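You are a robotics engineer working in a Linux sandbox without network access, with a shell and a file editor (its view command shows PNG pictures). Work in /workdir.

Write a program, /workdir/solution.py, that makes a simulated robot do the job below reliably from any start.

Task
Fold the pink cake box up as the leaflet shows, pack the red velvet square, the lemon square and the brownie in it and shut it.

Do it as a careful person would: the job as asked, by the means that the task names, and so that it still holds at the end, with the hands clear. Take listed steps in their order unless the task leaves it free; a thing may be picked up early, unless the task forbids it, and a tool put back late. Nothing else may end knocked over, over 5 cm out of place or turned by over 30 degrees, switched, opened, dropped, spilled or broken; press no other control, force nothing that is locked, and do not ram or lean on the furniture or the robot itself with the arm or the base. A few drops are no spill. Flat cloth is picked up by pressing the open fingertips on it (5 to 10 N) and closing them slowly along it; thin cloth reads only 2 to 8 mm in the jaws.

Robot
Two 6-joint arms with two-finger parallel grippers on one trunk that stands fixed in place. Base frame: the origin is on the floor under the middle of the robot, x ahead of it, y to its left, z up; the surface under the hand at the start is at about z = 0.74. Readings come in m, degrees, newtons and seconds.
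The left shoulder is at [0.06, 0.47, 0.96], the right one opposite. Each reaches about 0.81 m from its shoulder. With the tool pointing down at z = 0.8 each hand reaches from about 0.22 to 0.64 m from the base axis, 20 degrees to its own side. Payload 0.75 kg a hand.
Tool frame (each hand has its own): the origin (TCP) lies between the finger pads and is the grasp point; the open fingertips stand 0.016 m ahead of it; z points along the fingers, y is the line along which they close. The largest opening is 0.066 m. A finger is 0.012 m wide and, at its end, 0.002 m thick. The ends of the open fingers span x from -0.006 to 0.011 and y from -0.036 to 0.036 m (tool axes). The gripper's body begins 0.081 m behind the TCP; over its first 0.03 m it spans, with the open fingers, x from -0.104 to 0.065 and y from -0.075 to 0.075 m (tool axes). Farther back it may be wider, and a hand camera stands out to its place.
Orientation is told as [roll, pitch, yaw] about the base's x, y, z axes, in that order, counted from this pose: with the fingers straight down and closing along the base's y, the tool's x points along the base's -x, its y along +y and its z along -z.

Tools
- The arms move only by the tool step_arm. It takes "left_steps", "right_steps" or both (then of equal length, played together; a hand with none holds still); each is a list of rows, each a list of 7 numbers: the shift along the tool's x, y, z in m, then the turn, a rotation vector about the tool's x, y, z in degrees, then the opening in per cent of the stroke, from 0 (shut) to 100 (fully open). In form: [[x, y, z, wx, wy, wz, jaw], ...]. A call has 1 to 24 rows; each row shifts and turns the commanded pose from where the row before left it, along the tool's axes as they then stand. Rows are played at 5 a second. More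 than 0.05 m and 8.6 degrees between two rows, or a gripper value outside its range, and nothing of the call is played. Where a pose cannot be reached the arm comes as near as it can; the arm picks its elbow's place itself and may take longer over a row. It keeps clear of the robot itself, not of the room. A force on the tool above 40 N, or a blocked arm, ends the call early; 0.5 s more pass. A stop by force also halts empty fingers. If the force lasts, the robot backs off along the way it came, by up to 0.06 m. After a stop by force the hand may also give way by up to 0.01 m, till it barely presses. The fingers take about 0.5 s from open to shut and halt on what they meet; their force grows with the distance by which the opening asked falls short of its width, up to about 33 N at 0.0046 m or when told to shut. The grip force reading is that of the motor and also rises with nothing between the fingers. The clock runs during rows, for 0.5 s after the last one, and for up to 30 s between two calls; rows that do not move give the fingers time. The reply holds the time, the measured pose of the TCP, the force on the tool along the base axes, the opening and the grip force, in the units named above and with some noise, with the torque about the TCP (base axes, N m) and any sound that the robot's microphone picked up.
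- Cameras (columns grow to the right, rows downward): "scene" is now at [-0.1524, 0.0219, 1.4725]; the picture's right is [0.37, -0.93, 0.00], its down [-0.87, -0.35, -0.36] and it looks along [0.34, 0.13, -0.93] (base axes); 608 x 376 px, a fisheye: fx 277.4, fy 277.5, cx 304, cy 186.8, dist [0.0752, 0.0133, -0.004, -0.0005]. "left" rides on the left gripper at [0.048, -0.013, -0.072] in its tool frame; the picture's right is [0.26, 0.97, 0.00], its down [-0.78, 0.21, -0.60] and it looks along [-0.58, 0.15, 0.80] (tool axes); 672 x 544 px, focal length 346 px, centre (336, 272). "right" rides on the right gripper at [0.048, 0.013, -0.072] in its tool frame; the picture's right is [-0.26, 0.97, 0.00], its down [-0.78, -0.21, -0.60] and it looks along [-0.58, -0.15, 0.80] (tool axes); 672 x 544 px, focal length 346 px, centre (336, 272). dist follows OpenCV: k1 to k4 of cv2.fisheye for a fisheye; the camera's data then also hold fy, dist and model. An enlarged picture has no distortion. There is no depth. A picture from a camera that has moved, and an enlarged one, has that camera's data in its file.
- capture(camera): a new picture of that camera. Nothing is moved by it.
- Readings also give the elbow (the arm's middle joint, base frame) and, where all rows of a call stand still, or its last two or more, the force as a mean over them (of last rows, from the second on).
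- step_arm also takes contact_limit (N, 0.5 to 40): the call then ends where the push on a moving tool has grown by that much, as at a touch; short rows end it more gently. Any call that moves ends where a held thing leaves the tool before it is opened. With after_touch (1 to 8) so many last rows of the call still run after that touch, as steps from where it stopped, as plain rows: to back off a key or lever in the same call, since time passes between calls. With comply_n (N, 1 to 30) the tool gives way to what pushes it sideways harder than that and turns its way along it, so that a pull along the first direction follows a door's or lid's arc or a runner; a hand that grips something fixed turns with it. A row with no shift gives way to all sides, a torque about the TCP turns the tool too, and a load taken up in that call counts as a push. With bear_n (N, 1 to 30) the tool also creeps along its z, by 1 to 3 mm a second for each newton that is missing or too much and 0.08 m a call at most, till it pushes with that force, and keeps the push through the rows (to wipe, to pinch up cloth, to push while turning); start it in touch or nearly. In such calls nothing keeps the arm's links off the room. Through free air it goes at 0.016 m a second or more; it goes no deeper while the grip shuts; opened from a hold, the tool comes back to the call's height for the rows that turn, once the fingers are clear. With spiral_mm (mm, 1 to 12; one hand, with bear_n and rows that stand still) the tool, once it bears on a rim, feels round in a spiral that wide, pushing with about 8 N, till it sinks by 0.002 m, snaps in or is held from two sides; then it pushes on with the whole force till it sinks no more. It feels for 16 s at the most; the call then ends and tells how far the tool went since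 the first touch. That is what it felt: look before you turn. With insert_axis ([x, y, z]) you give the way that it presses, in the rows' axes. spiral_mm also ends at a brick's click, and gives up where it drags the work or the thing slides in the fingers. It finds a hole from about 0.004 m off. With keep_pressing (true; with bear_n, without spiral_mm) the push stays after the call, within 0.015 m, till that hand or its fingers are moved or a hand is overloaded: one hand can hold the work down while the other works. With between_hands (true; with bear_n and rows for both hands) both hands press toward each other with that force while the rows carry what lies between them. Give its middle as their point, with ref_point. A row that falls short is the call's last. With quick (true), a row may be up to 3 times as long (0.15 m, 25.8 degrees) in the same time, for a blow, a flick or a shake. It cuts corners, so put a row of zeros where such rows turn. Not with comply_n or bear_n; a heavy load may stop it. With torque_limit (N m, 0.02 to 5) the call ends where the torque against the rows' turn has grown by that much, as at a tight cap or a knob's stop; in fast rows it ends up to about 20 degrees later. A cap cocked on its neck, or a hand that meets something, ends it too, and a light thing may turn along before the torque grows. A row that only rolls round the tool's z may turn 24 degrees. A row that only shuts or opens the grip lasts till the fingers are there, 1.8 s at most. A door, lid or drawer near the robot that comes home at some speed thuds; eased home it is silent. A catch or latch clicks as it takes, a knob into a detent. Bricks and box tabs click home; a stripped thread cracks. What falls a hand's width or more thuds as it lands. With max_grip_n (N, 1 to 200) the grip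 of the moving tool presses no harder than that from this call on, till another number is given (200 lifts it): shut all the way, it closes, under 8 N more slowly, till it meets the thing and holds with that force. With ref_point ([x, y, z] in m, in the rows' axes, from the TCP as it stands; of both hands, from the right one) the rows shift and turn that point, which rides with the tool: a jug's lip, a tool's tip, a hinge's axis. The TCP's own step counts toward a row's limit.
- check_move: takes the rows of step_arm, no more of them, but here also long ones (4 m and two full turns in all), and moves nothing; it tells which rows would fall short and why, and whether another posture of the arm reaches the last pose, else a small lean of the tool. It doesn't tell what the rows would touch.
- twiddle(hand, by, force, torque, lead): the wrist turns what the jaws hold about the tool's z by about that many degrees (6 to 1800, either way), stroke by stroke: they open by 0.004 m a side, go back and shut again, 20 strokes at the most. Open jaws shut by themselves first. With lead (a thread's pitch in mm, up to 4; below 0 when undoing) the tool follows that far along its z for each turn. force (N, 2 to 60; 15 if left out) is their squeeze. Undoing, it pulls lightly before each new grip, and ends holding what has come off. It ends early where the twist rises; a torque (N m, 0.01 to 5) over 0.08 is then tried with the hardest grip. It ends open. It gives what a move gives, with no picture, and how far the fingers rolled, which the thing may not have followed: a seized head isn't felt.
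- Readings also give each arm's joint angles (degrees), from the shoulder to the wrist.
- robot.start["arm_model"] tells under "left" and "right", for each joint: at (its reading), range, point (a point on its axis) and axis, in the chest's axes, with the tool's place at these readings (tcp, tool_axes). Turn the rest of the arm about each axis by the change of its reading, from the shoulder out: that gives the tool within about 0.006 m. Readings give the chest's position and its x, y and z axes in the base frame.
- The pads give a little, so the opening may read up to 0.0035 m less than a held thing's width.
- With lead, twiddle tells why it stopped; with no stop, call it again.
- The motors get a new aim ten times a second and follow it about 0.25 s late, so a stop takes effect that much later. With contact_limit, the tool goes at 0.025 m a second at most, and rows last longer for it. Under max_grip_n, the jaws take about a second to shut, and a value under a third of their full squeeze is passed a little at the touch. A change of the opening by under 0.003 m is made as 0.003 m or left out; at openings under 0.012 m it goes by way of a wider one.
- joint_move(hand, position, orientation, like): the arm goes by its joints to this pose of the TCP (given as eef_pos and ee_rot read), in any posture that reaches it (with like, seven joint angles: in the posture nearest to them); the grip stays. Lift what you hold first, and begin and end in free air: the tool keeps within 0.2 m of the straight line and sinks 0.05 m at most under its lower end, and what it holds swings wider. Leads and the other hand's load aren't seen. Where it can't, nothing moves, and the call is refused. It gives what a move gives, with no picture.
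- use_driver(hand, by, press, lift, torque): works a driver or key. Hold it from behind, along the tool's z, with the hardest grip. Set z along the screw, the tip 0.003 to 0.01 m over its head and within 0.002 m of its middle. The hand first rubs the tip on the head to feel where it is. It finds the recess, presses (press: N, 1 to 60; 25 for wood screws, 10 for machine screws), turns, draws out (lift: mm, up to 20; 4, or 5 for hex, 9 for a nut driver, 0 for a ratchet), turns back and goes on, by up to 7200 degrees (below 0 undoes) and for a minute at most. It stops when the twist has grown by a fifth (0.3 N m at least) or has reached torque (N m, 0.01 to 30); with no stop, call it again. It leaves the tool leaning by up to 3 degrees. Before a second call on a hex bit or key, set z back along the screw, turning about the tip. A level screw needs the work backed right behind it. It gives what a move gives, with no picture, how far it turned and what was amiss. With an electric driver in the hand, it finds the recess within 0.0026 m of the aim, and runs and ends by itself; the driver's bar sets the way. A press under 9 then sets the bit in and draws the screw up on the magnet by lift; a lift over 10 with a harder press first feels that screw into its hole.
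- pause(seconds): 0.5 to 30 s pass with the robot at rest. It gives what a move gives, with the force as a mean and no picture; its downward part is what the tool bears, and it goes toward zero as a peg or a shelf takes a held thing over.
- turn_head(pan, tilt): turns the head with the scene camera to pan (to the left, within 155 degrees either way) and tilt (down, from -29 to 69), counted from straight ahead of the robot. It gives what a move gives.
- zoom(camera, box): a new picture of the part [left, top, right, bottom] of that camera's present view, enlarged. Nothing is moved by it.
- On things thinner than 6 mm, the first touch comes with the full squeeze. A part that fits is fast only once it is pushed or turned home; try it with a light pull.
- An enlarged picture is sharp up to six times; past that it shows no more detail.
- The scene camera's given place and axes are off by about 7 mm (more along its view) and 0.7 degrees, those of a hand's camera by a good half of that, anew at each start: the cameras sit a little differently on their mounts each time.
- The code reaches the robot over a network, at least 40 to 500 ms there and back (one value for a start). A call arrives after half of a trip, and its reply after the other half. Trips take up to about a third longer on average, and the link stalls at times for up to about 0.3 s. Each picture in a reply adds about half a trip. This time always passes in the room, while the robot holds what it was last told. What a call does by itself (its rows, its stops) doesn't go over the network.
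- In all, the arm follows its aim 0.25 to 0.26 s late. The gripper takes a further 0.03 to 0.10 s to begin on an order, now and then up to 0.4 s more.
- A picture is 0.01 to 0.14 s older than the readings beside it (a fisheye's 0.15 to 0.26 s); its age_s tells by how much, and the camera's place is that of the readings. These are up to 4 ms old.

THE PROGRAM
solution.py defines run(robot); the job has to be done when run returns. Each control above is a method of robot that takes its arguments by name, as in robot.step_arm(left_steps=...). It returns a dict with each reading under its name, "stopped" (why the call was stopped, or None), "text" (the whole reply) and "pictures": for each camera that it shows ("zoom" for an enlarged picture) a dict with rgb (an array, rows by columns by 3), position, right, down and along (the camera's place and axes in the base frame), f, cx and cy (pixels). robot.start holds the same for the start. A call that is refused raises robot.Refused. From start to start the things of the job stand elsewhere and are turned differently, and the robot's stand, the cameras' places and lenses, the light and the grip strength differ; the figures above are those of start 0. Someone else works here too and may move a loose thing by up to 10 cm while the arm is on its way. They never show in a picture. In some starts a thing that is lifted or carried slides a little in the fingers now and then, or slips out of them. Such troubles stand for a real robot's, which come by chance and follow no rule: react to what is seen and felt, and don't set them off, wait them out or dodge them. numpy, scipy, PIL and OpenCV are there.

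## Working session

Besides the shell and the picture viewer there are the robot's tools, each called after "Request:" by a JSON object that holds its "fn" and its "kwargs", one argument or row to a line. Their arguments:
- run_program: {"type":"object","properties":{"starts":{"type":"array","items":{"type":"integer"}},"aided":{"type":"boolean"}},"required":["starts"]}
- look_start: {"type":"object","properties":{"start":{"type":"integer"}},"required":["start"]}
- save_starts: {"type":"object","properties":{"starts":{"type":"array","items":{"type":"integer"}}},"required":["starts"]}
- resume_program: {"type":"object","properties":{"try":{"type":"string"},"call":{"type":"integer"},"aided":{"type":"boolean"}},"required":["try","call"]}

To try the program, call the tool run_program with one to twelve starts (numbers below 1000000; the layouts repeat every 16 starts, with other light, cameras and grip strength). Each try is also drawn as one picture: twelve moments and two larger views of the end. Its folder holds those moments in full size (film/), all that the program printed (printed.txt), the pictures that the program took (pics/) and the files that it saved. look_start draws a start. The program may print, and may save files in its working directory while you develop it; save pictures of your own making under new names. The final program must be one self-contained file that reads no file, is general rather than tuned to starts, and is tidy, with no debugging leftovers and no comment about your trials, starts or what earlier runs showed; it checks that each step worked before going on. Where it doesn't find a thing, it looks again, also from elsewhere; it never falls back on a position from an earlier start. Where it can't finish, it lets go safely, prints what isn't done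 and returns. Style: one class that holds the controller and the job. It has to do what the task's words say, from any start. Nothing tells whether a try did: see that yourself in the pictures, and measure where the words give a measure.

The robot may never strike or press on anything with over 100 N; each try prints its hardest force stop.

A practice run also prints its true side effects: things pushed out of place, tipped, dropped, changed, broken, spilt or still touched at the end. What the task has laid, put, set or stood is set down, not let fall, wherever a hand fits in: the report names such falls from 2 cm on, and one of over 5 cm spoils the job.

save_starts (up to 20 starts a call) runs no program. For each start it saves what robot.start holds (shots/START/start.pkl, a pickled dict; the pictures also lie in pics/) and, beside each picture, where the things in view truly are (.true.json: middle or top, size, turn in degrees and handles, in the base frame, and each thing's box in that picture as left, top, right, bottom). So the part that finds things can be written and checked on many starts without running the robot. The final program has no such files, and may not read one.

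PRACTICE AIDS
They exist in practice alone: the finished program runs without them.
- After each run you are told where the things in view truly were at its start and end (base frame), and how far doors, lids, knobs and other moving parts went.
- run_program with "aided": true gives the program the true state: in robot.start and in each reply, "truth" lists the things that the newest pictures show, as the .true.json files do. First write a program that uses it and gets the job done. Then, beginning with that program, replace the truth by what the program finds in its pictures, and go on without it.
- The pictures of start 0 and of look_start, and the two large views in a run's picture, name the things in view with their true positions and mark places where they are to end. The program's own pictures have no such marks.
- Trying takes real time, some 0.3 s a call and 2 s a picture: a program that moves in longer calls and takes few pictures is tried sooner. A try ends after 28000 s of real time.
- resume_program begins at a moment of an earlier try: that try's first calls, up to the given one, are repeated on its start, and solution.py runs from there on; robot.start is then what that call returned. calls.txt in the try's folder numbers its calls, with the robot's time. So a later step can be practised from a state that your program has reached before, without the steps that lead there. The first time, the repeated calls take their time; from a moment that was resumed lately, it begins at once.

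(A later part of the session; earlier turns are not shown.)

```bash
cd /workdir; cat src/p4_fold.py
```

```text
    # ------------------------------------------------------------------ ways of handling the card

    def expect(self, changes):
        """Note the hinge angles that the next look should find if the step works."""
        self.expected.update(changes)

    def pinch(self, name, at, R, angles, lead=0., force=ZERO, moment=0., jaw=0.):
        """The waypoint that holds a panel at a place of the flat blank, turned ahead of it by `lead`."""
        Q, t = panel_poses({**self.angle, **angles})[name]
        axis = Q @ PANELS[name].axis
        return Way(Q @ [*at, CARD / 2] + t, turn(axis, lead) @ Q @ R, jaw, np.array(force, float), axis * moment)

    def take_hold(self, hands, way, height, grip):
        """Come along the open fingers to the waypoint and pinch there."""
        plans = dict(self.each(hands, way))
        self.fly(hands, lambda hand: drawn_back(plans[hand], 38), height)
        self.go(hands, lambda hand: [plans[hand]], step=10, hold=1)
        self.settle(hands, rounds=2)
        self.set_jaws(hands, 0, 5, max_grip_n=grip)

    def pin_floor(self, hand, u=2, v=52, lean=-16):
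        """Hold the floor down with both fingertips; return the call that takes the hand away again."""
        jaw = 26 if hand in self.locked else STROKE

        def way(z, v=v, force=0):
            R = leaning(lean, 0, x=U + .6 * V * (v > 200))
            return Way(np.array([u - z / 4, v, z]), R, jaw, -force * UP)

        self.fly(hand, way(85, 230), 90)
        self.go(hand, [way(85), way(14)], step=20, hold=1)
        self.settle(hand, 2)
        self.go(hand, [way(3.5), way(3.5, force=16)], step=4, hold=2)
        return lambda: self.go(hand, [way(4), way(20), way(85), way(85, 230)], step=20)

    def feel_table(self, hand):
        """Touch the table from 6 mm above it; return by how much it is higher than reckoned."""
        self.settle(hand, 2)
        here = self.aim(hand)
        self.go(hand, [here._replace(p=here.p - 9 * UP, force=-2 * UP)], step=2, hold=2)
        height = self.reached(hand).p[2] - here.p[2] + 6
        self.go(hand, [here._replace(p=here.p + height * UP)], step=3)
        return height

    def carry_box(self, way):
        """Take both hands, each at way(hand, heading of the box), and the box with them to the work place."""
        gap = WORK_PLACE - self.box
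        count = int((np.hypot(*gap[:2]) * 1000 + abs(gap[2]) * 140) / 5) + 1
        places = [self.box + gap * (k + 1) / count for k in range(count)]
        self.box = WORK_PLACE.copy()
        self.play({hand: self.line(hand, [self.to_base(hand, way(hand, place[2]), place) for place in places], 25, 8)
                   for hand in BOTH}, 2)
        lag = {hand: self.aim(hand).p - self.reached(hand).p for hand in BOTH}

        def beyond(hand):
            goal = way(hand, 0)
            return [goal._replace(p=goal.p + [lag[hand][0], (lag[hand][1] - lag[OTHER[hand]][1]) / 2, 0])]

        self.go(BOTH, beyond, step=3, hold=2)

    def straddle(self, hands, edge, out, R, span, press):
        """Set one finger against a panel's edge and let the other bear behind its crease.

        Return the call that rolls hands about the bearing finger. Each of its stages gives the roll, the
        opening (None to squeeze), the moment on the crease, the share of the press and the height.
        """
        hinge = np.cross(out, UP)
        edge = np.array([*edge, 4.9 * abs(R[2, 0])])
        level = -np.degrees(CARD / span)
        bearing = -press * (UP + out / 6)

        def beyond_edge(hand, finger):
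            now = self.reached(hand)
            return (now.p - edge) @ out + finger * abs(now.R[:, 1] @ out) * self.opening(hand) / 2

        def nudge(gap, z, roll=-6, share=0.):
            Q = turn(hinge, roll)
            half = Q @ out * span / 2
            return Way(edge + z * UP + out * gap - half, Q @ R, span,
                       bearing * share, np.cross(half, .8 * press * share * UP) / 1000)

        def rolled(hand, roll, jaw=None, moment=0., share=1., z=0):
            Q = turn(hinge, roll + level)
            half = Q @ out * (jaw or self.opening(hand)) / 2
            return Way(edge + out * heel[hand] + (CARD + z + 2 * sind(roll)) * UP + half, Q @ R, jaw or span - 17,
                       bearing * share, np.cross(half, press * share * UP) / 1000 + moment * hinge)

        def roll(hands, stages, ang=2, **options):
            self.go(hands, lambda hand: [rolled(hand, *stage) for stage in stages], step=10, ang=ang, **options)
            return all(self.opening(hand) > span - 13 for hand in heel)

        self.fly(hands, nudge(6, 7), 85)
        self.settle(hands, .8)
        self.go(hands, [nudge(6, 0), nudge(-3, 0)], step=2, hold=1)
        self.go(hands, lambda hand: [nudge(beyond_edge(hand, 1), 0, level, k) for k in (.2, 1)], ang=2, hold=2)
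        heel = {hand: beyond_edge(hand, -1) for hand, _ in self.each(hands, None)}
        return roll

    def prise(self, hands, edge, out, R, span, top, moment):
        """Lift a flat panel by squeezing its edge. That hold is slight, so two hands take a deeper one in turn."""
        roll = self.straddle(hands, edge, out, R, span, 16)
        holding, at = roll(hands, [(0,)], hold=4, max_grip_n=8), 0
        if hands == BOTH:
            holding = holding and roll(hands, [(7, None, moment / 2)])
            for hand in BOTH:
                holding = holding and roll(hand, [(7, STROKE), (0, STROKE)], hold=1)
                holding = holding and roll(hand, [(0, None, moment / 2)], hold=3)
        while holding and at < top:
            at += 8
            holding = roll(hands, [(at, None, moment * min(1, at / 15), np.interp(at, [16, 40], [1, .5]))],
                           max_grip_n=min(7 + at / 4, 12))
        roll(hands, [(.7 * at, None, 0, .4), (.4 * at, None, 0, .3),
                     (.4 * at, span, 0, 0, 1), (.3 * at, STROKE, 0, 0, 4), (.2 * at, STROKE, 0, 0, 70)], 3)

    # ------------------------------------------------------------------ the leaflet's steps

    def slide_blank(self):
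        """Slide the blank to the work place under the fingertips of both hands."""
        spot = (70, 95, 2) if self.angle['back'] < 20 else (0, 142, 2)

        def way(hand, heading=self.box[2], force=8):
            R = expm(-SIDE[hand] * heading * UP) @ leaning(0, 16, x=-U)
            return touching(spot, R, -UP, force=-force * UP)

        self.fly(BOTH, lambda hand: drawn_back(way(hand), 14), 100)
        self.settle(BOTH, 2)
        self.go(BOTH, lambda hand: [way(hand, force=0), way(hand)], step=4, hold=2)
        self.carry_box(way)
        self.rise(BOTH, 25)

    def shift_box(self):
        """Move the standing box by its side walls."""
        def way(z, jaw):
            return Way(np.array([0, 104.5, z]), leaning(-12, 4, x=-U), jaw)

        self.take_hold(BOTH, way(42, 33), 90, 15)
        self.go(BOTH, [way(45, 0)])
        self.carry_box(lambda *_: way(45, 0))
        self.go(BOTH, [way(42, 0)], hold=1)
        self.let_go(BOTH, 33, 50)

    def prise_front(self):
        self.expect({'front': 21})
        self.prise(BOTH, (-102, 90), -U, leaning(0, 20, y=U), 63, 48, .2)

    def squeeze_front(self):
        """Fold the raised front wall far over by shutting the jaws on it."""
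        now = self.angle['front']
        self.expect({'front': 68})
        roll = self.straddle(BOTH, (-44 - 58 * cosd(now), 90), -U, leaning(0, 20, y=U), 58 * cosd(now) + 9, 9)
        stages = zip((6, 14, 22, 28, 32, 34, 35, 36), (0, .15, .35, .55, .75, .87, .94, 1))
        roll(BOTH, [(a, 1 + 58 * cosd(now + (90 - now) * k), .2, min(1, 1.4 - .7 * k)) for a, k in stages],
             hold=3, max_grip_n=20)
        roll(BOTH, [(24, 6, 0, .6), (12, 20, 0, .4), (4, 40, 0, 0, 2), (0, 50, 0, 0, 70)], 4)

    def prise_wing(self):
        now = self.angle['right wing']
        self.expect({'right wing': now + 8})
        self.prise('right', (151, 97.2 + 47.8 * cosd(now)), V, leaning(-37, 0, y=V), 55, 32, .15)

    def roll_back(self):
        """Take the lid by its right wing and swing it, and the back wall with it, far over the floor."""
        top = 148
        self.expect({'back': 78, 'right wing': 10, 'front': self.angle['front']})

        def way(a, load=1.):
            skew = np.interp(a, [10, 60, 110, 150], [8, 32, 32, 22])
            force = [np.interp(a, [5, 20, 60, 75, 90, 105, 125, 150], f) * load for f in (
                [0, -1.5, -4.5, -4.5, -3.5, -2, -1, 0], [0] * 8, [0, 4, 0, -5, -11, -12, -10, -8])]
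            angles = {'back': a, 'lid': np.interp(a, [0, 20, 110, 150], [0, 5, 6, 12]) * load,
                      'left wing': np.interp(a, [10, 30, 60, 90, 150], [53, 42, 28, 12, -30])}
            return self.pinch('left wing', (140, 119), frame((-sind(skew), -cosd(skew), 0), UP), angles, force=force)

        def scoop(u, v, z):
            return touching((u, v, z), leaning(0, 46, y=UP), -UP, 46)

        unpin = self.pin_floor('left', -2, -10, -20)
        self.fly('right', scoop(150, 156, 5), 70)
        self.settle('right', .8)
        self.go('right', [scoop(150, 149, 3.5), scoop(150, 138, 3.5), scoop(148, 130, 10), scoop(144, 124, 20),
                          scoop(142, 116, 20)], step=3)
        self.go('right', [way(10, 0)], step=3, hold=5, max_grip_n=20)
        self.go('right', [way(a) for a in (15, *range(20, 91, 10))], step=8, ang=4, hold=1)
        unpin()
        self.go('right', [way(a) for a in np.linspace(98, top, 8)], step=8, ang=4, hold=1)
        self.go('right', [way(a, max(.15, (a - 95) / (top - 95))) for a in np.linspace(top - 8, 96, 7)], step=8, ang=4)
        self.let_go('right', STROKE, 80)

    def sweep_ear(self, hand, wall):
        """Sweep an ear inward with the shut fingertips."""
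        g, leans = (-1, [6, 6, 10]) if wall == 'front' else (1, [12, 0, -8])
        self.expect({f'{hand} {wall} ear': 70, wall: self.angle[wall]})

        def way(a, r=29, gap=0, force=0.):
            Q, t = panel_poses({wall: self.angle[wall] + 6 * cosd(a) * (gap == 0)})[wall]
            normal = Q @ [0, -sind(a), cosd(a)]
            p = Q @ [62 * g, 105 + r * cosd(a), CARD / 2 + r * sind(a)] + t - normal * (CARD / 2 + gap)
            R = leaning(np.interp(a, [0, 70, 150], leans), 42, x=-U)
            return touching(p, R, normal * [1, 1, 0], force=normal * force)

        self.fly(hand, way(0, 56, 20), 70)
        self.go(hand, [way(0, 29, 16)], step=10)
        self.go(hand, [way(a, force=2.5 * min(1, a / 15)) for a in range(0, 136, 15)], step=5, hold=1)
        self.go(hand, [way(a) for a in (120, 105, 90, 75)] + [way(65, 29, 8), way(65, 45, 45)], step=8)

    def fold_ears(self, hand):
        unpin = self.pin_floor(OTHER[hand])
        for wall in ('front', 'back'):
            if self.angle[f'{hand} {wall} ear'] < EAR_IN:
                self.sweep_ear(hand, wall)
        unpin()

    def side_edge(self, hand):
        """Where the free edge of a side's inner wall is."""
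        return side_point(*(self.angle[f'{hand} {part}'] for part in ('outer', 'top', 'inner')), 54.6)[0]

    def prise_side(self, hand):
        self.expect({hand + ' inner': self.angle[hand + ' inner'] + 9, hand + ' outer': 0})
        self.prise(hand, (-22, self.side_edge(hand)[1]), V, leaning(-16, 0, y=V), 59, 32, .2)

    def lift_side(self, hand):
        """Scoop a side up from below with one finger, so that it stays part way up."""
        self.expect({hand + ' outer': 29, hand + ' inner': 12})

        def way(v, z, lean=38, force=ZERO):
            return touching((-20, v, z), leaning(3, lean, x=-U), -UP, STROKE, force)

        def swung(a):
            r = np.interp(a, [10, 40], [109, 102])
            return way(108 + r * cosd(a), r * sind(a), np.interp(a, [0, 30, 80], [38, 44, 34]),
                       (0, -2 * sind(a), 2 * cosd(a)))

        unpin = self.pin_floor(OTHER[hand])
        self.fly(hand, way(238, 6), 70)
        table = self.feel_table(hand)
        self.go(hand, [way(235, table + 2)], step=3)
        self.settle(hand, .7)
        self.go(hand, [way(230, table + 2), way(224, table + 2.5, force=-V), way(222, table + 8, force=UP - 2 * V),
                       way(218, 18, force=2 * UP - 2 * V)], step=3, hold=1)
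        if self.reached(hand).p[1] > self.aim(hand).p[1] + 4:
            raise Trouble('the finger did not get under the side wall')
        self.go(hand, [swung(a) for a in range(14, 75, 6)], step=6, hold=1)
        self.go(hand, [way(108 + 102 * cosd(a), 102 * sind(a)) for a in (60, 45, 30)] + [way(250, 70)], step=15)
        unpin()

    def roll_side(self, hand):
        """Stand the outer wall up, roll the inner wall over the ears and squeeze the two together."""
        outer, top, inner = (self.angle[f'{hand} {part}'] for part in ('outer', 'top', 'inner'))
        self.expect({hand + ' outer': 90, hand + ' top': 88, hand + ' inner': 92, 'front': self.angle['front']})

        def way(outer, top, inner, r, force=3, gap=0, lean=None):
            """One finger on the inner wall; once that has turned over, the other backs the outer wall."""
            p, normal = side_point(outer, top, inner, r, gap)
            bend = outer + top + inner
            if lean is None:
                lean = min(np.interp(bend, [100, 180, 220], [36, 26, 10]) + max(0, 80 - outer) * (bend > 125), 42)
            R = leaning(np.interp(bend, [165, 235], [0, -27]), lean, x=-U)
            outward = np.array([0, sind(outer), -cosd(outer)])
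            slack = np.interp(bend, [120, 180, 270], [12, 4, 1.4]) + gap
            rim = (108 * V + 58 * np.cross(U, outward) + slack * outward - p) @ R
            jaw = max(((108 * V - p) @ outward + slack) / (R[:, 1] @ outward), (rim[1] + .1 * rim[2]) * (lean < 0))
            jaw = np.clip(jaw, 0, STROKE) * (bend > 125)
            return Way(p + R[:, 1] * (jaw / 2 + np.interp(bend, [140, 220], [2.2, 0])), R, jaw, normal * force)

        def squeeze(top, inner, lean):
            return way(90, top, inner, 47, 0, 0, lean)._replace(jaw=0)

        if top + inner < 70:
            # A push close to the creases, against the ears' spring, breaks the top one; else the inner takes all.
            stages = [(outer, top, inner, 68, 0, 14), (outer, top, inner, 42, 0, 12), (outer, top, inner, 42, 0, 1),
                      (outer + 10, top + 4, inner + 3, 40, 1), (max(55, outer + 10), 5, 18, 30, 2), (70, 4, 16, 14, 2),
                      (82, 3, 16, 4, 2), (97, 6, 22, 4, 3), (102, 12, 32, 6, 4), (102, 28, 36, 7, 5),
                      (98, 48, 36, 10, 5), (90, 62, 36, 30, 3)]
        else:
            half = (top + inner) / 2
            stages = [(outer, half, half, 46, 0, 14), (outer, half, half, 46, 0, 4),
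                      ((outer + 85) / 2, half, half, 47, 1)]
        self.clicked[hand], self.pressed[hand] = False, 0
        unpin = self.pin_floor(OTHER[hand])
        self.fly(hand, way(*stages[0]), 90)
        self.go(hand, [way(*stage) for stage in stages[1:] + [(88, 78, 38, 46)]], step=6, hold=1)
        unpin()
        # With the wrist leaning inward, the closing jaws also lift the tab over the floor.
        self.go(hand, [way(88, 92, 42, 47), way(88, 100, 46, 47, 1, 0, 0), way(90, 102, 54, 47, 0, 0, -13)],
                step=4, ang=3)
        self.go(hand, [squeeze(84, 82, -13)], step=3, hold=5, max_grip_n=200)
        self.go(hand, [squeeze(72, 108, -2)], step=3, ang=2, hold=2)
        home = squeeze(90, 90, -2)
        for grip, force in ((10, 14), (17, 22), (24, 28)):
            self.go(hand, [home._replace(p=home.p - 2 * UP, force=-force * UP)], step=2, hold=4, max_grip_n=grip)
            if self.clicked[hand]:
                break
        self.go(hand, [home], hold=1)
        # A wall that isn't locked springs open between the fingers and would lift the box with them.
        unpin = None if self.clicked[hand] else self.pin_floor(OTHER[hand])
        self.set_jaws(hand, 40, 3)
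        self.rise(hand, 100)
        if unpin:
            unpin()

    def seat_tab(self, hand):
        """Press on a side wall's top until its tab clicks into the slot."""
        def way(z, force=0):
            return Way(np.array([0., 101, z]), leaning(-10, 0, x=V), 0, -force * UP)

        self.expect({hand + ' outer': 90})
        self.pressed[hand] += 1
        self.fly(hand, way(75), 90)
        self.settle(hand)
        self.go(hand, [way(67), way(62, 10)], step=2, hold=2)
        for force in (16, 22, 27, 31):
            if not self.clicked[hand]:
                self.go(hand, [way(60, force)], hold=3)
        self.go(hand, [way(62), way(90)], step=10)

    def stand_front(self):
        """Bring the front wall upright, where the ears' friction keeps it."""
        now = self.angle['front']
        self.expect({'front': 90})

        def way(a, *load, **jaw):
            return self.pinch('front', (-77, 30), frame((cosd(12), -sind(12), 0), UP), {'front': a}, *load, **jaw)

        self.take_hold('left', way(now, 8, jaw=36), 110, 200)
        self.go('left', [way(now + 5, 5, -5 * UP, .1), way(max(80, now + 5), 7, -10 * UP, .3),
                         way(88, 8, -10 * UP, .35)], step=5, ang=3, hold=2)
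        self.go('left', [way(85, 0, -3 * UP)])
        self.let_go('left', 20, 50)

    def fold_flap(self):
        """Bend the tuck flap over with both hands; it is left springy, which later holds the lid shut."""
        now, top, rest = self.angle['flap'], 118, 65
        self.expect({'flap': 61, 'back': self.angle['back']})

        def way(a, load=0., jaw=0):
            return self.pinch('flap', (218, 70), frame((-cosd(70), -sind(70), 0), UP), {'flap': a},
                              6 * load, (-1, 0, -4) if load else ZERO, .18 * load, jaw)

        self.take_hold(BOTH, way(now, jaw=40), 150, 30)
        self.go(BOTH, [way(a, min(1, (a - now) / 20)) for a in np.linspace(now + 6, top, 15)], step=8, ang=4, hold=1)
        self.go(BOTH, [way(rest + k * (top - rest), k) for k in (.75, .5, .25, .01)], step=8, ang=4)
        self.let_go(BOTH, 15, 60)

    def wing_pinch(self, a, load=0., jaw=0, **angles):
        return self.pinch('left wing', (146, 126), frame((-cosd(44), -sind(44), 0), -UP), {'left wing': a, **angles},
                          5 * load, (-1, 0, -3) if load else ZERO, .15 * load, jaw)

    def hold_wings(self, hands):
        self.take_hold(hands, lambda hand: self.wing_pinch(self.angle[hand + ' wing'], jaw=40), 130, 25)

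    def fold_wings(self):
        """Bend both wings past square, one after the other, while the other hand steadies the lid."""
        top, rest, way = 104, 56, self.wing_pinch
        self.expect({'left wing': 54, 'right wing': 54, 'back': self.angle['back']})
        self.hold_wings(BOTH)
        self.go(BOTH, lambda hand: [way(a, 1) for a in np.linspace(self.angle[hand + ' wing'], rest, 5)[1:]],
                step=8, ang=4, hold=1)
        for hand in BOTH:
            self.go(hand, [way(a, 1) for a in np.linspace(rest + 8, top, 5)], step=8, ang=4, hold=1)
            self.go(hand, [way(rest + k * (top - rest), k) for k in (.75, .5, .25, .01)], step=8, ang=4)
        self.let_go(BOTH, 15, 60)

    def square_wing(self, hand):
        """Squeeze a wing flat on the lid. It springs back to a little past square, and so clears the side wall."""
        now = self.angle[hand + ' wing']
        self.expect({hand + ' wing': 100})
        Q, t = panel_poses(self.angle)['lid']

        def on_lid(v, front, back, force=ZERO):
            """One finger so far in front of the lid's outer face and the other so far behind it."""
            return Way(Q @ [149, v, (front - back) / 2] + t, Q @ frame((-sind(14), -cosd(14), 0), UP),
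                       front + back, force)

        def sweep(a, gap=0., push=0.):
            normal = np.array([0, -sind(a), cosd(a)])
            _, v, height = [0, 97.2 + 36 * cosd(a), CARD / 2 + 36 * sind(a)] - normal * (CARD / 2 + gap)
            return on_lid(v, height, np.interp(a, [80, 100, 125, 160], [14, 10, 4, 0]), normal * V * push)

        self.hold_wings(OTHER[hand])
        self.fly(hand, drawn_back(sweep(now, 1), 25), 130)
        self.go(hand, [drawn_back(sweep(now, 1), 3)], step=8)
        self.settle(hand, rounds=2)
        self.go(hand, [sweep(a, 0, min(2.5, (a - now) / 12)) for a in np.linspace(now + 8, 160, 11)]
                + [on_lid(61, 4, -4)], step=6, hold=6, max_grip_n=200)
        self.go(hand, [on_lid(63, 23, 3), on_lid(68, 58, 8)], step=4, hold=2)
        self.go(hand, [on_lid(135, 58, 8)], step=15)
        self.let_go(OTHER[hand], 15, 60)

    def stand_back(self):
        """Take the box to the work place by the lid's wings, press it down there and bring its back wall upright."""
        now = self.angle['back']
        self.expect({'back': 89})

        def way(hand, share=0., lid=0, force=ZERO):
            pinch = self.wing_pinch(self.angle[hand + ' wing'], back=now + share * (90 - now), lid=lid)
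            return pinch._replace(force=force)

        self.hold_wings(BOTH)
        if self.strayed(12, 4):
            self.carry_box(lambda hand, _: way(hand))
        self.go(BOTH, lambda hand: [way(hand, *stage) for stage in (
            (0, 0, -5 * UP), (.3, 6, -U - 6 * UP), (.65, 9, -U - 6 * UP), (1, 10, -U - 7 * UP), (1, 10, -U - 7 * UP),
            (.95, 2, -2 * UP))], step=6, hold=1)
        self.let_go(BOTH, 15, 60)

    def shut_lid(self):
        """Straddle the lid's front crease, curl the flap in and steer it down behind the front wall."""
        flap, start = self.angle['flap'], self.angle['back'] + self.angle['lid'] - 90
        self.expect({'lid': 85, 'flap': 95})

        def along(a):
            return np.array([-sind(a), 0, cosd(a)])

        def on_lid(lid, r, gap):
            return np.array([44, 68, 59.4]) + (84.2 - r) * along(lid) + gap * along(lid - 90)

        def way(outer, inner, force):
            du, _, dz = inner - outer
            R = turn(V, -np.degrees(np.arctan2(dz, du))) @ leaning(0, 29, y=U)
            return Way((outer + inner) / 2 - 4.9 * R[:, 0], R, np.hypot(du, dz), -force * UP)

        def steer(lid, flap, r_flap, r_lid, force, gap=CARD / 2):
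            """One finger on the flap and one on the lid, each that far from the crease between them."""
            outer = on_lid(lid, 0, 0) + r_flap * along(lid + flap) + gap * along(lid + flap - 90)
            return way(outer, on_lid(lid, r_lid, gap), force)

        def push(lid, r, force, gap=CARD / 2):
            return way(on_lid(lid, r, gap) - 64 * U, on_lid(lid, r, gap), force)

        self.fly(BOTH, steer(start, flap, 24, -3, 0, 13), 190)
        self.settle(BOTH, rounds=2)
        # The fingers find their spots before the load comes, and bear down so that the light box doesn't slide.
        stages = [(5, flap + 8, 24, 4, .5), (12, 74, 24, 8, 2), (22, 80, 24, 10, 3), (33, 82, 24, 14, 3),
                  (38, 95, 27, 24, 3), (42, 110, 30, 36, 4), (46, 119, 32, 44, 4), (54, 119, 32, 44, 5),
                  (60, 119, 32, 44, 5), (65, 117, 32, 44, 6)]
        self.go(BOTH, [steer(lid + (start - 5) * max(0, 48 - lid) / 43, *rest) for lid, *rest in stages],
                step=5, hold=2, max_grip_n=200)
        self.go(BOTH, [push(69, 43, 6), push(80, 42, 7), push(90, 40, 9)], step=4, hold=2)
        self.go(BOTH, [push(90, 40, 0), push(90, 40, 0, 15), push(90, 40, 0, 60)], step=6)

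    def press_lid(self):
        def way(z, force=0):
            return touching((-26, 55, z), leaning(0, 16, x=-U), -UP, 0, -force * UP)

        self.expect({'lid': 90})
        self.fly(BOTH, way(95), 115)
        self.settle(BOTH, rounds=2)
        self.go(BOTH, [way(72), way(58, 5), way(57, 9)], step=3, hold=3)
        self.go(BOTH, [way(60, 1), way(70), way(100)], step=5)
```

```bash
cd /workdir; cat src/p5_cakes.py src/p6_job.py
```

```text
    # ------------------------------------------------------------------ seeing the cakes

    def table_view(self):
        """The head camera's picture of the whole table, and its camera."""
        view = self.head_view(np.array([.42, 0, TABLE]), 150, 90)
        return self.head_camera(view), blur(view.rgb, 1)

    def box_place(self, u, v):
        """The pose of something that stands square in the box."""
        origin, axes = self.box_frame()
        return np.r_[(origin + axes @ [u, v, 0] / 1000)[:2], self.box[2]]

    def in_box(self, pose):
        """Where a square stands in the box frame, and by how many degrees it is turned from square."""
        origin, axes = self.box_frame()
        u, v = (pose - origin)[:2] @ axes[:2, :2] * 1000
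        return u, v, (np.degrees(pose[2] - self.box[2]) + 45) % 90 - 45

    def floor_under(self, pose):
        """The height of what a cake stands on: the card or the table."""
        panel = panel_at(np.array(self.in_box(pose)))
        return CARD * (panel == 0 or panel > 0 and not self.locked)

    def spot_cakes(self, cam, rgb):
        """Note the poses of those cakes that a picture shows."""
        radius = np.hypot(*np.mgrid[-56:57:4, -56:57:4])
        core, ring = radius < 20, (radius > 42) & (radius < 55)
        for name, cake in CAKES.items():
            cells = table_grid(4, cake.height)
            alike = likeness(sample(rgb, project(cam, cells)), table_colour(cam, rgb) * cake.colour, cake.spread)
            _, score, _, (col, row) = cv2.minMaxLoc(cv2.filter2D(alike, -1, core / core.sum() - 2 * ring / ring.sum()))
            guess = cells[row, col] * [1, 1, 0]
            if score > .36 and np.linalg.norm((self.cakes.get(name, guess) - guess)[:2]) < .13:
                pose = fit_cake(cake, cam, rgb, guess, self.floor_under(guess))
                if pose is not None:
                    self.cakes[name] = pose

    def find_cakes(self):
        """Look for the cakes whose place isn't known: with the head, then from above each side of the table."""
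        if len(self.cakes) < len(CAKES):
            self.spot_cakes(*self.table_view())
        for hand in BOTH:
            for u in (-20, 130):
                if len(self.cakes) < len(CAKES):
                    self.fly(hand, Way(np.array([u, 300., 170]), leaning(-10, 0, x=-U), STROKE), 170, WORK_PLACE)
                    view = self.hand_view(hand)
                    self.spot_cakes(self.hand_camera(view), blur(view.rgb, 1))
                    self.spot_cakes(*self.table_view())
                    self.rest(hand)
        for name in CAKES:
            if name not in self.cakes:
                raise Trouble(f'the {name} was not found')

    def leeway(self, cells):
        """For cells 4 mm apart: the distance (mm) from where the card or a hand comes low during the folding."""
        u, v = np.moveaxis((cells - WORK_PLACE)[..., :2] * 1000, -1, 0)
        swept = (np.abs(u - 20) < 110) & (np.abs(v) < 290) | (np.abs(u - 140) < 35) & (v < 0) & (v > -262)
        for share in np.linspace(0, 1, 5):
            origin, axes = self.box_frame(self.box + share * (WORK_PLACE - self.box))
            swept |= panel_at((cells - origin) @ axes * 1000) >= 0
        return 4 * cv2.distanceTransform(np.uint8(~swept), cv2.DIST_L2, 5)

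    def cake_in_the_way(self):
        cells = table_grid(4)
        leeway = self.leeway(cells)
        for name, pose in self.cakes.items():
            if leeway.flat[np.linalg.norm((cells - pose)[..., :2], axis=-1).argmin()] < (28 if name in self.parked else 40):
                return name

    def free_spot(self, hand, name):
        """The nearest place on the bare table where a cake is out of the way and can be taken again."""
        cam, rgb = self.table_view()
        cells = table_grid(4)
        bare = likeness(sample(rgb, project(cam, cells)), table_colour(cam, rgb), (.3, .08, .07)) > .12
        for other, pose in self.cakes.items():
            for z in (0, CAKES[other].height):
                at_z = cells + (cam.p - cells) * z / 1000 / (cam.p[2] - TABLE)
                bare |= np.linalg.norm((at_z - pose)[..., :2], axis=-1) < .038
        allowed = (4 * cv2.distanceTransform(np.uint8(bare), cv2.DIST_L2, 5) > 34) & (self.leeway(cells) > 45)
        allowed &= (np.abs(SIDE[hand] * cells[..., 1] - .29) < .09) & (np.abs(cells[..., 0] - .48) < .15)
        for other, pose in self.cakes.items():
            allowed &= (np.abs(cells - pose)[..., :2] > (.062, .084)).any(-1) | (other == name)
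        if not allowed.any():
            raise Trouble(f'there is no free place for the {name}')
        spots = cells[allowed][:, :2]
        return np.r_[spots[np.linalg.norm(spots - self.cakes[name][:2], axis=1).argmin()], SIDE[hand] * .1]

    # ------------------------------------------------------------------ handling the cakes

    @staticmethod
    def cake_way(name, z, jaw):
        """The waypoint, in a cake's own frame, that holds it z mm above the table."""
        return Way(UP * (CAKES[name].height - 14 + z), leaning(-12, 0, x=U), jaw)

    def go_over(self, hand, name, stops, jaw=0., step=12, hold=1):
        """Take the hand through stops, each of them a pose of the cake and its height above the table."""
        ways = [self.to_base(hand, self.cake_way(name, z, jaw), pose) for pose, z in stops]
        self.play({hand: self.line(hand, ways, step, 5)}, hold)

    def best_grip(self, hand, name, pose):
        """The cake's pose, turned by so many quarters that the gripper has room and the wrist turns little."""
        origin, axes = self.box_frame()
        R, t = map(np.array, zip(*panel_poses(self.angle).values()))
        card = np.einsum('nij,nj->ni', R[CUTS.panel], CUTS.p) + t[CUTS.panel]
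        things = np.vstack([PLATFORM_EDGE, origin + card[card[:, 2] > 8] @ axes.T / 1000] + [
            cake_outline(place, CAKES[other].height) for other, place in self.cakes.items()])
        x, y, yaw = pose
        grips = []
        for twist in SIDE[hand] * yaw % (np.pi / 2) + np.pi / 2 * np.arange(-1, 3):
            pose = np.array([x, y, SIDE[hand] * twist])
            low, high = (self.to_base(hand, self.cake_way(name, z, 0), pose) for z in (0, 85))
            try:
                roll = self.posture(hand, high.p, high.R)[5]
            except Trouble:
                continue
            if abs(roll - twist + 2.5) < 1:
                points = ((things - low.p) @ low.R * 1000)[:, None]
                room = np.linalg.norm(points - np.clip(points, GRIPPER[:, 0], GRIPPER[:, 1]), axis=-1).min()
                grips.append((min(room, 20) - 3 * abs(twist), *pose))
        if not grips:
            raise Trouble(f'the {name} is out of reach')
        return np.array(max(grips)[1:])

    def pick_cake(self, hand, name):
        """Hover over a cake until the hand's camera shows it between the fingers, and grip it lightly."""
        pose, jaw = self.best_grip(hand, name, self.cakes.pop(name)), 60
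        floor = self.floor_under(pose)
        self.fly(hand, self.cake_way(name, floor + 28, jaw), 110, pose)
        for _ in range(4):
            self.settle(hand)
            view = self.hand_view(hand)
            before, pose = pose, fit_cake(CAKES[name], self.hand_camera(view), blur(view.rgb, 1), pose, floor)
            if pose is None:
                break
            self.go_over(hand, name, [(pose, floor + 28), (pose, floor + 20)], jaw)
            if (np.abs(pose - before) < (.006, .006, .1)).all():
                self.settle(hand)
                self.go_over(hand, name, [(pose, floor)], jaw, 5)
                self.settle(hand, rounds=2)
                self.set_jaws(hand, 0, 9, max_grip_n=3.5)
                if abs(self.opening(hand) - 44) < 6:
                    return pose
                break
        raise Trouble(f'the {name} was not between the fingers')

    def carry_cake(self, hand, name, legs, floor):
        """Carry the held cake along the legs, checking that it is still there, and set it down at their end."""
        pose = legs[-1][-1][0]
        self.carrying = True
        try:
            for stops in legs:
                self.go_over(hand, name, stops)
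                self.settle(hand, rounds=2)
                if self.opening(hand) < 38:
                    raise Trouble(f'the {name} slipped out')
            self.go_over(hand, name, [(pose, floor)], step=3, hold=2)
        finally:
            self.carrying = False
        self.set_jaws(hand, 52, 4)
        self.cakes[name] = pose

    def hand_for(self, name):
        return 'left' if self.in_box(self.cakes[name])[1] + 54 * CAKES[name].slot > 0 else 'right'

    def park_cake(self, name):
        """Set a cake aside."""
        hand = self.hand_for(name)
        spot = self.free_spot(hand, name)
        pose = self.pick_cake(hand, name)
        self.carry_cake(hand, name, [[(pose, 38), ((pose + spot) / 2, 38), (spot, 38)], [(spot, 8)]], 0)
        self.parked.add(name)
        self.go_over(hand, name, [(spot, 30)], 52, 6)

    def way_in(self, v, u=4):
        """Stops that lead down into the box in front of the overhanging flap."""
        return [(self.box_place(u, v), z) for u, z in ((-10, 85), (-9, 45), (u, 10))]

    def outer_cakes(self):
        """How far to the left the left and the right cake stand in the box."""
        return [self.in_box(self.cakes[name])[1] for name, cake in CAKES.items() if cake.slot]

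    def pack_cake(self, name):
        """Put a cake in its slot; the outer slots are as far out as the fingers have room."""
        hand = self.hand_for(name)
        slot = CAKES[name].slot
        stops = self.way_in(47 * slot if slot else np.mean(self.outer_cakes()))
        pose = self.pick_cake(hand, name)
        beside = self.box_place(-10, self.in_box(pose)[1])
        self.carry_cake(hand, name, [[(pose, 85), ((pose + beside) / 2, 85), (beside, 85), stops[0]], stops[1:]], CARD)
        self.go_over(hand, name, [(stops[2][0], 22)] + stops[1::-1], 52, 6)

    def spread_cakes(self):
        """Open the jaws between the outer cakes, to make room for the middle one."""
        stops, name = self.way_in(2, 8), 'lemon square'
        self.fly('right', self.cake_way(name, 85, 0), 100, stops[0][0])
        self.settle('right')
        self.go_over('right', name, stops[1:] + [(stops[2][0], CARD)], step=8)
        self.settle('right')
        here = self.aim('right')
        self.go('right', [here._replace(jaw=jaw) for jaw in (20, *range(30, 56, 5), 55, 55, 55, 43, 30)],
                hold=1, max_grip_n=200)
        self.go_over('right', name, stops[1::-1], 30)

    def gather_cake(self, name):
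        """Nudge a cake away from the side wall, so that the lid's wing can't land on it."""
        u, v, _ = self.in_box(self.cakes[name])
        hand, low = 'left' if v > 0 else 'right', CARD + CAKES[name].height - 8

        def way(v, z):
            return Way(np.array([u + 1 - max(0, z - 40) / 3, v, z]), leaning(-15, -8, x=V))

        self.fly(hand, way(78, 75), 110)
        self.settle(hand, 2)
        self.go(hand, [way(80, 45), way(91, 41)], step=8, hold=1)
        self.settle(hand, rounds=2)
        self.go(hand, [way(92, low), way(81, low)], step=3, hold=3)
        self.go(hand, [way(86, low), way(86, 40), way(78, 75)], step=8)

    # ------------------------------------------------------------------ the job

    def attempt(self, action, *arguments):
        """Do one action, get free if it goes wrong, and look at the result."""
        try:
            action(*arguments)
            self.rest()
        except (Trouble, self.robot.Refused) as trouble:
            print(f'{action.__name__}: {trouble}')
            self.get_clear()
        self.look()

    def make_room(self):
        """Set aside the cakes that lie where the walls are to be folded."""
        for _ in range(8):
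            self.find_cakes()
            name = self.cake_in_the_way()
            if not name:
                return
            self.attempt(self.park_cake, name)
        raise Trouble('the cakes are in the way of the folding')

    def ensure(self, goal, next_action, tries):
        """Do what next_action() names, until it names nothing more."""
        for _ in range(tries):
            if len(self.locked) < 2:
                self.make_room()
            action = next_action()
            if not action:
                return
            self.attempt(*action)
        if next_action():
            raise Trouble(goal)

    def strayed(self, distance, degrees):
        gap = self.box - WORK_PLACE
        return np.hypot(*gap[:2]) * 1000 > distance or abs(np.degrees(gap[2])) > degrees

    def get_bearings(self):
        for hand in BOTH:
            self.anchor(hand)
        self.rest()
        self.reply = self.robot.turn_head(pan=0, tilt=50)
        self.head.fisheye = self.robot.capture(camera='scene')['pictures']['scene']
        for _ in range(3):
            if not self.find_blank():
                continue
            surveyed = self.survey()
            self.rest()
            if surveyed:
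                view = self.box_view()
                self.align_head_camera(view)
                if self.track(view)[1] < .02:
                    return
            self.head.error, self.head.backdrop = np.zeros(6), None
        raise Trouble('the flat box was not found')

    def next_for_front(self):
        if self.angle['front'] < 55:
            if self.strayed(15, 5):
                return self.slide_blank,
            return (self.prise_front,) if self.angle['front'] < 15 else (self.squeeze_front,)

    def next_for_back(self):
        if self.angle['back'] < 60:
            if self.angle['back'] < 20 and self.strayed(13, 4):
                return self.slide_blank,
            return (self.prise_wing,) if self.angle['right wing'] < 11 else (self.roll_back,)

    def next_for_ears(self):
        for hand in BOTH:
            if min(self.angle[hand + ' front ear'], self.angle[hand + ' back ear']) < EAR_IN:
                return (self.slide_blank,) if self.strayed(20, 6) else (self.fold_ears, hand)

    def next_for_sides(self):
        for hand in ('right', 'left'):
            if self.angle[hand + ' outer'] > 80 and (self.clicked[hand] or self.pressed[hand] > 1):
                self.locked.add(hand)
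            else:
                self.locked.discard(hand)
                if self.angle[hand + ' outer'] > 80:
                    return self.seat_tab, hand
                if not self.locked and self.strayed(20, 6):
                    return self.slide_blank,
                if self.angle[hand + ' outer'] > 18:
                    return self.roll_side, hand
                return (self.prise_side, hand) if self.side_edge(hand)[2] < 6 else (self.lift_side, hand)

    def next_for_lid_parts(self):
        if self.strayed(12, 4):
            return self.shift_box,
        if self.angle['front'] < 85:
            return self.stand_front,
        if self.angle['flap'] < 45:
            return self.fold_flap,
        if min(self.angle['left wing'], self.angle['right wing']) < 40:
            return self.fold_wings,

    def next_for_packing(self):
        self.find_cakes()
        places = {name: self.in_box(self.cakes[name]) for name in CAKES}
        astray = [name for name, (u, v, twist) in places.items()
                  if abs(u - 4) > 12 or abs(v - 60 * CAKES[name].slot) > 22 or abs(twist) > 25]
        for name in astray[:1] or CAKES:
            u, v, _ = np.abs(places[name])
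            if u < 44 and 54 < v < 100:
                if v > 68:
                    raise Trouble(f'the {name} lies against a side wall')
                return self.gather_cake, name
        if astray:
            if not CAKES[astray[0]].slot and np.ptp(self.outer_cakes()) < 110:
                return self.spread_cakes,
            return self.pack_cake, astray[0]

    def next_for_shutting(self):
        if self.angle['lid'] > 25:
            return (self.shut_lid,) if self.angle['lid'] < 60 else None
        if self.strayed(16, 5):
            return (self.shift_box,) if self.angle['back'] < 80 else (self.stand_back,)
        for hand in BOTH:
            if self.angle[hand + ' wing'] < 94:
                return self.square_wing, hand
        return (self.stand_back,) if self.angle['back'] < 80 else (self.shut_lid,)

    def raise_front(self):
        self.ensure('the front wall is not up', self.next_for_front, 12)

    def raise_back(self):
        self.ensure('the back wall is not up', self.next_for_back, 12)

    def turn_ears_in(self):
        self.ensure('the ears are not folded in', self.next_for_ears, 7)

    def lock_sides(self):
        self.ensure('the side walls are not locked', self.next_for_sides, 18)
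        for hand in BOTH:
            for part, angle in LOCKED_SIDE.items():
                self.angle[f'{hand} {part}'] = angle
                self.settled.add(f'{hand} {part}')

    def fold_lid_parts(self):
        self.ensure('the tuck flap and the wings are not folded', self.next_for_lid_parts, 10)

    def pack_cakes(self):
        self.ensure('the cakes are not packed', self.next_for_packing, 16)

    def shut(self):
        for _ in range(3):
            self.ensure('the lid is not shut', self.next_for_shutting, 12)
            self.attempt(self.press_lid)
            if self.angle['lid'] > 82:
                return
        raise Trouble('the lid does not stay shut')

    def steps(self):
        return [self.get_bearings, self.raise_front, self.raise_back, self.turn_ears_in, self.lock_sides,
                self.fold_lid_parts, self.pack_cakes, self.shut]

    def run(self):
        try:
            for step in self.steps():
                step()
        except (Trouble, self.robot.Refused) as trouble:
            print('Not done:', trouble)


def run(robot):
    CakeBoxJob(robot).run()
```

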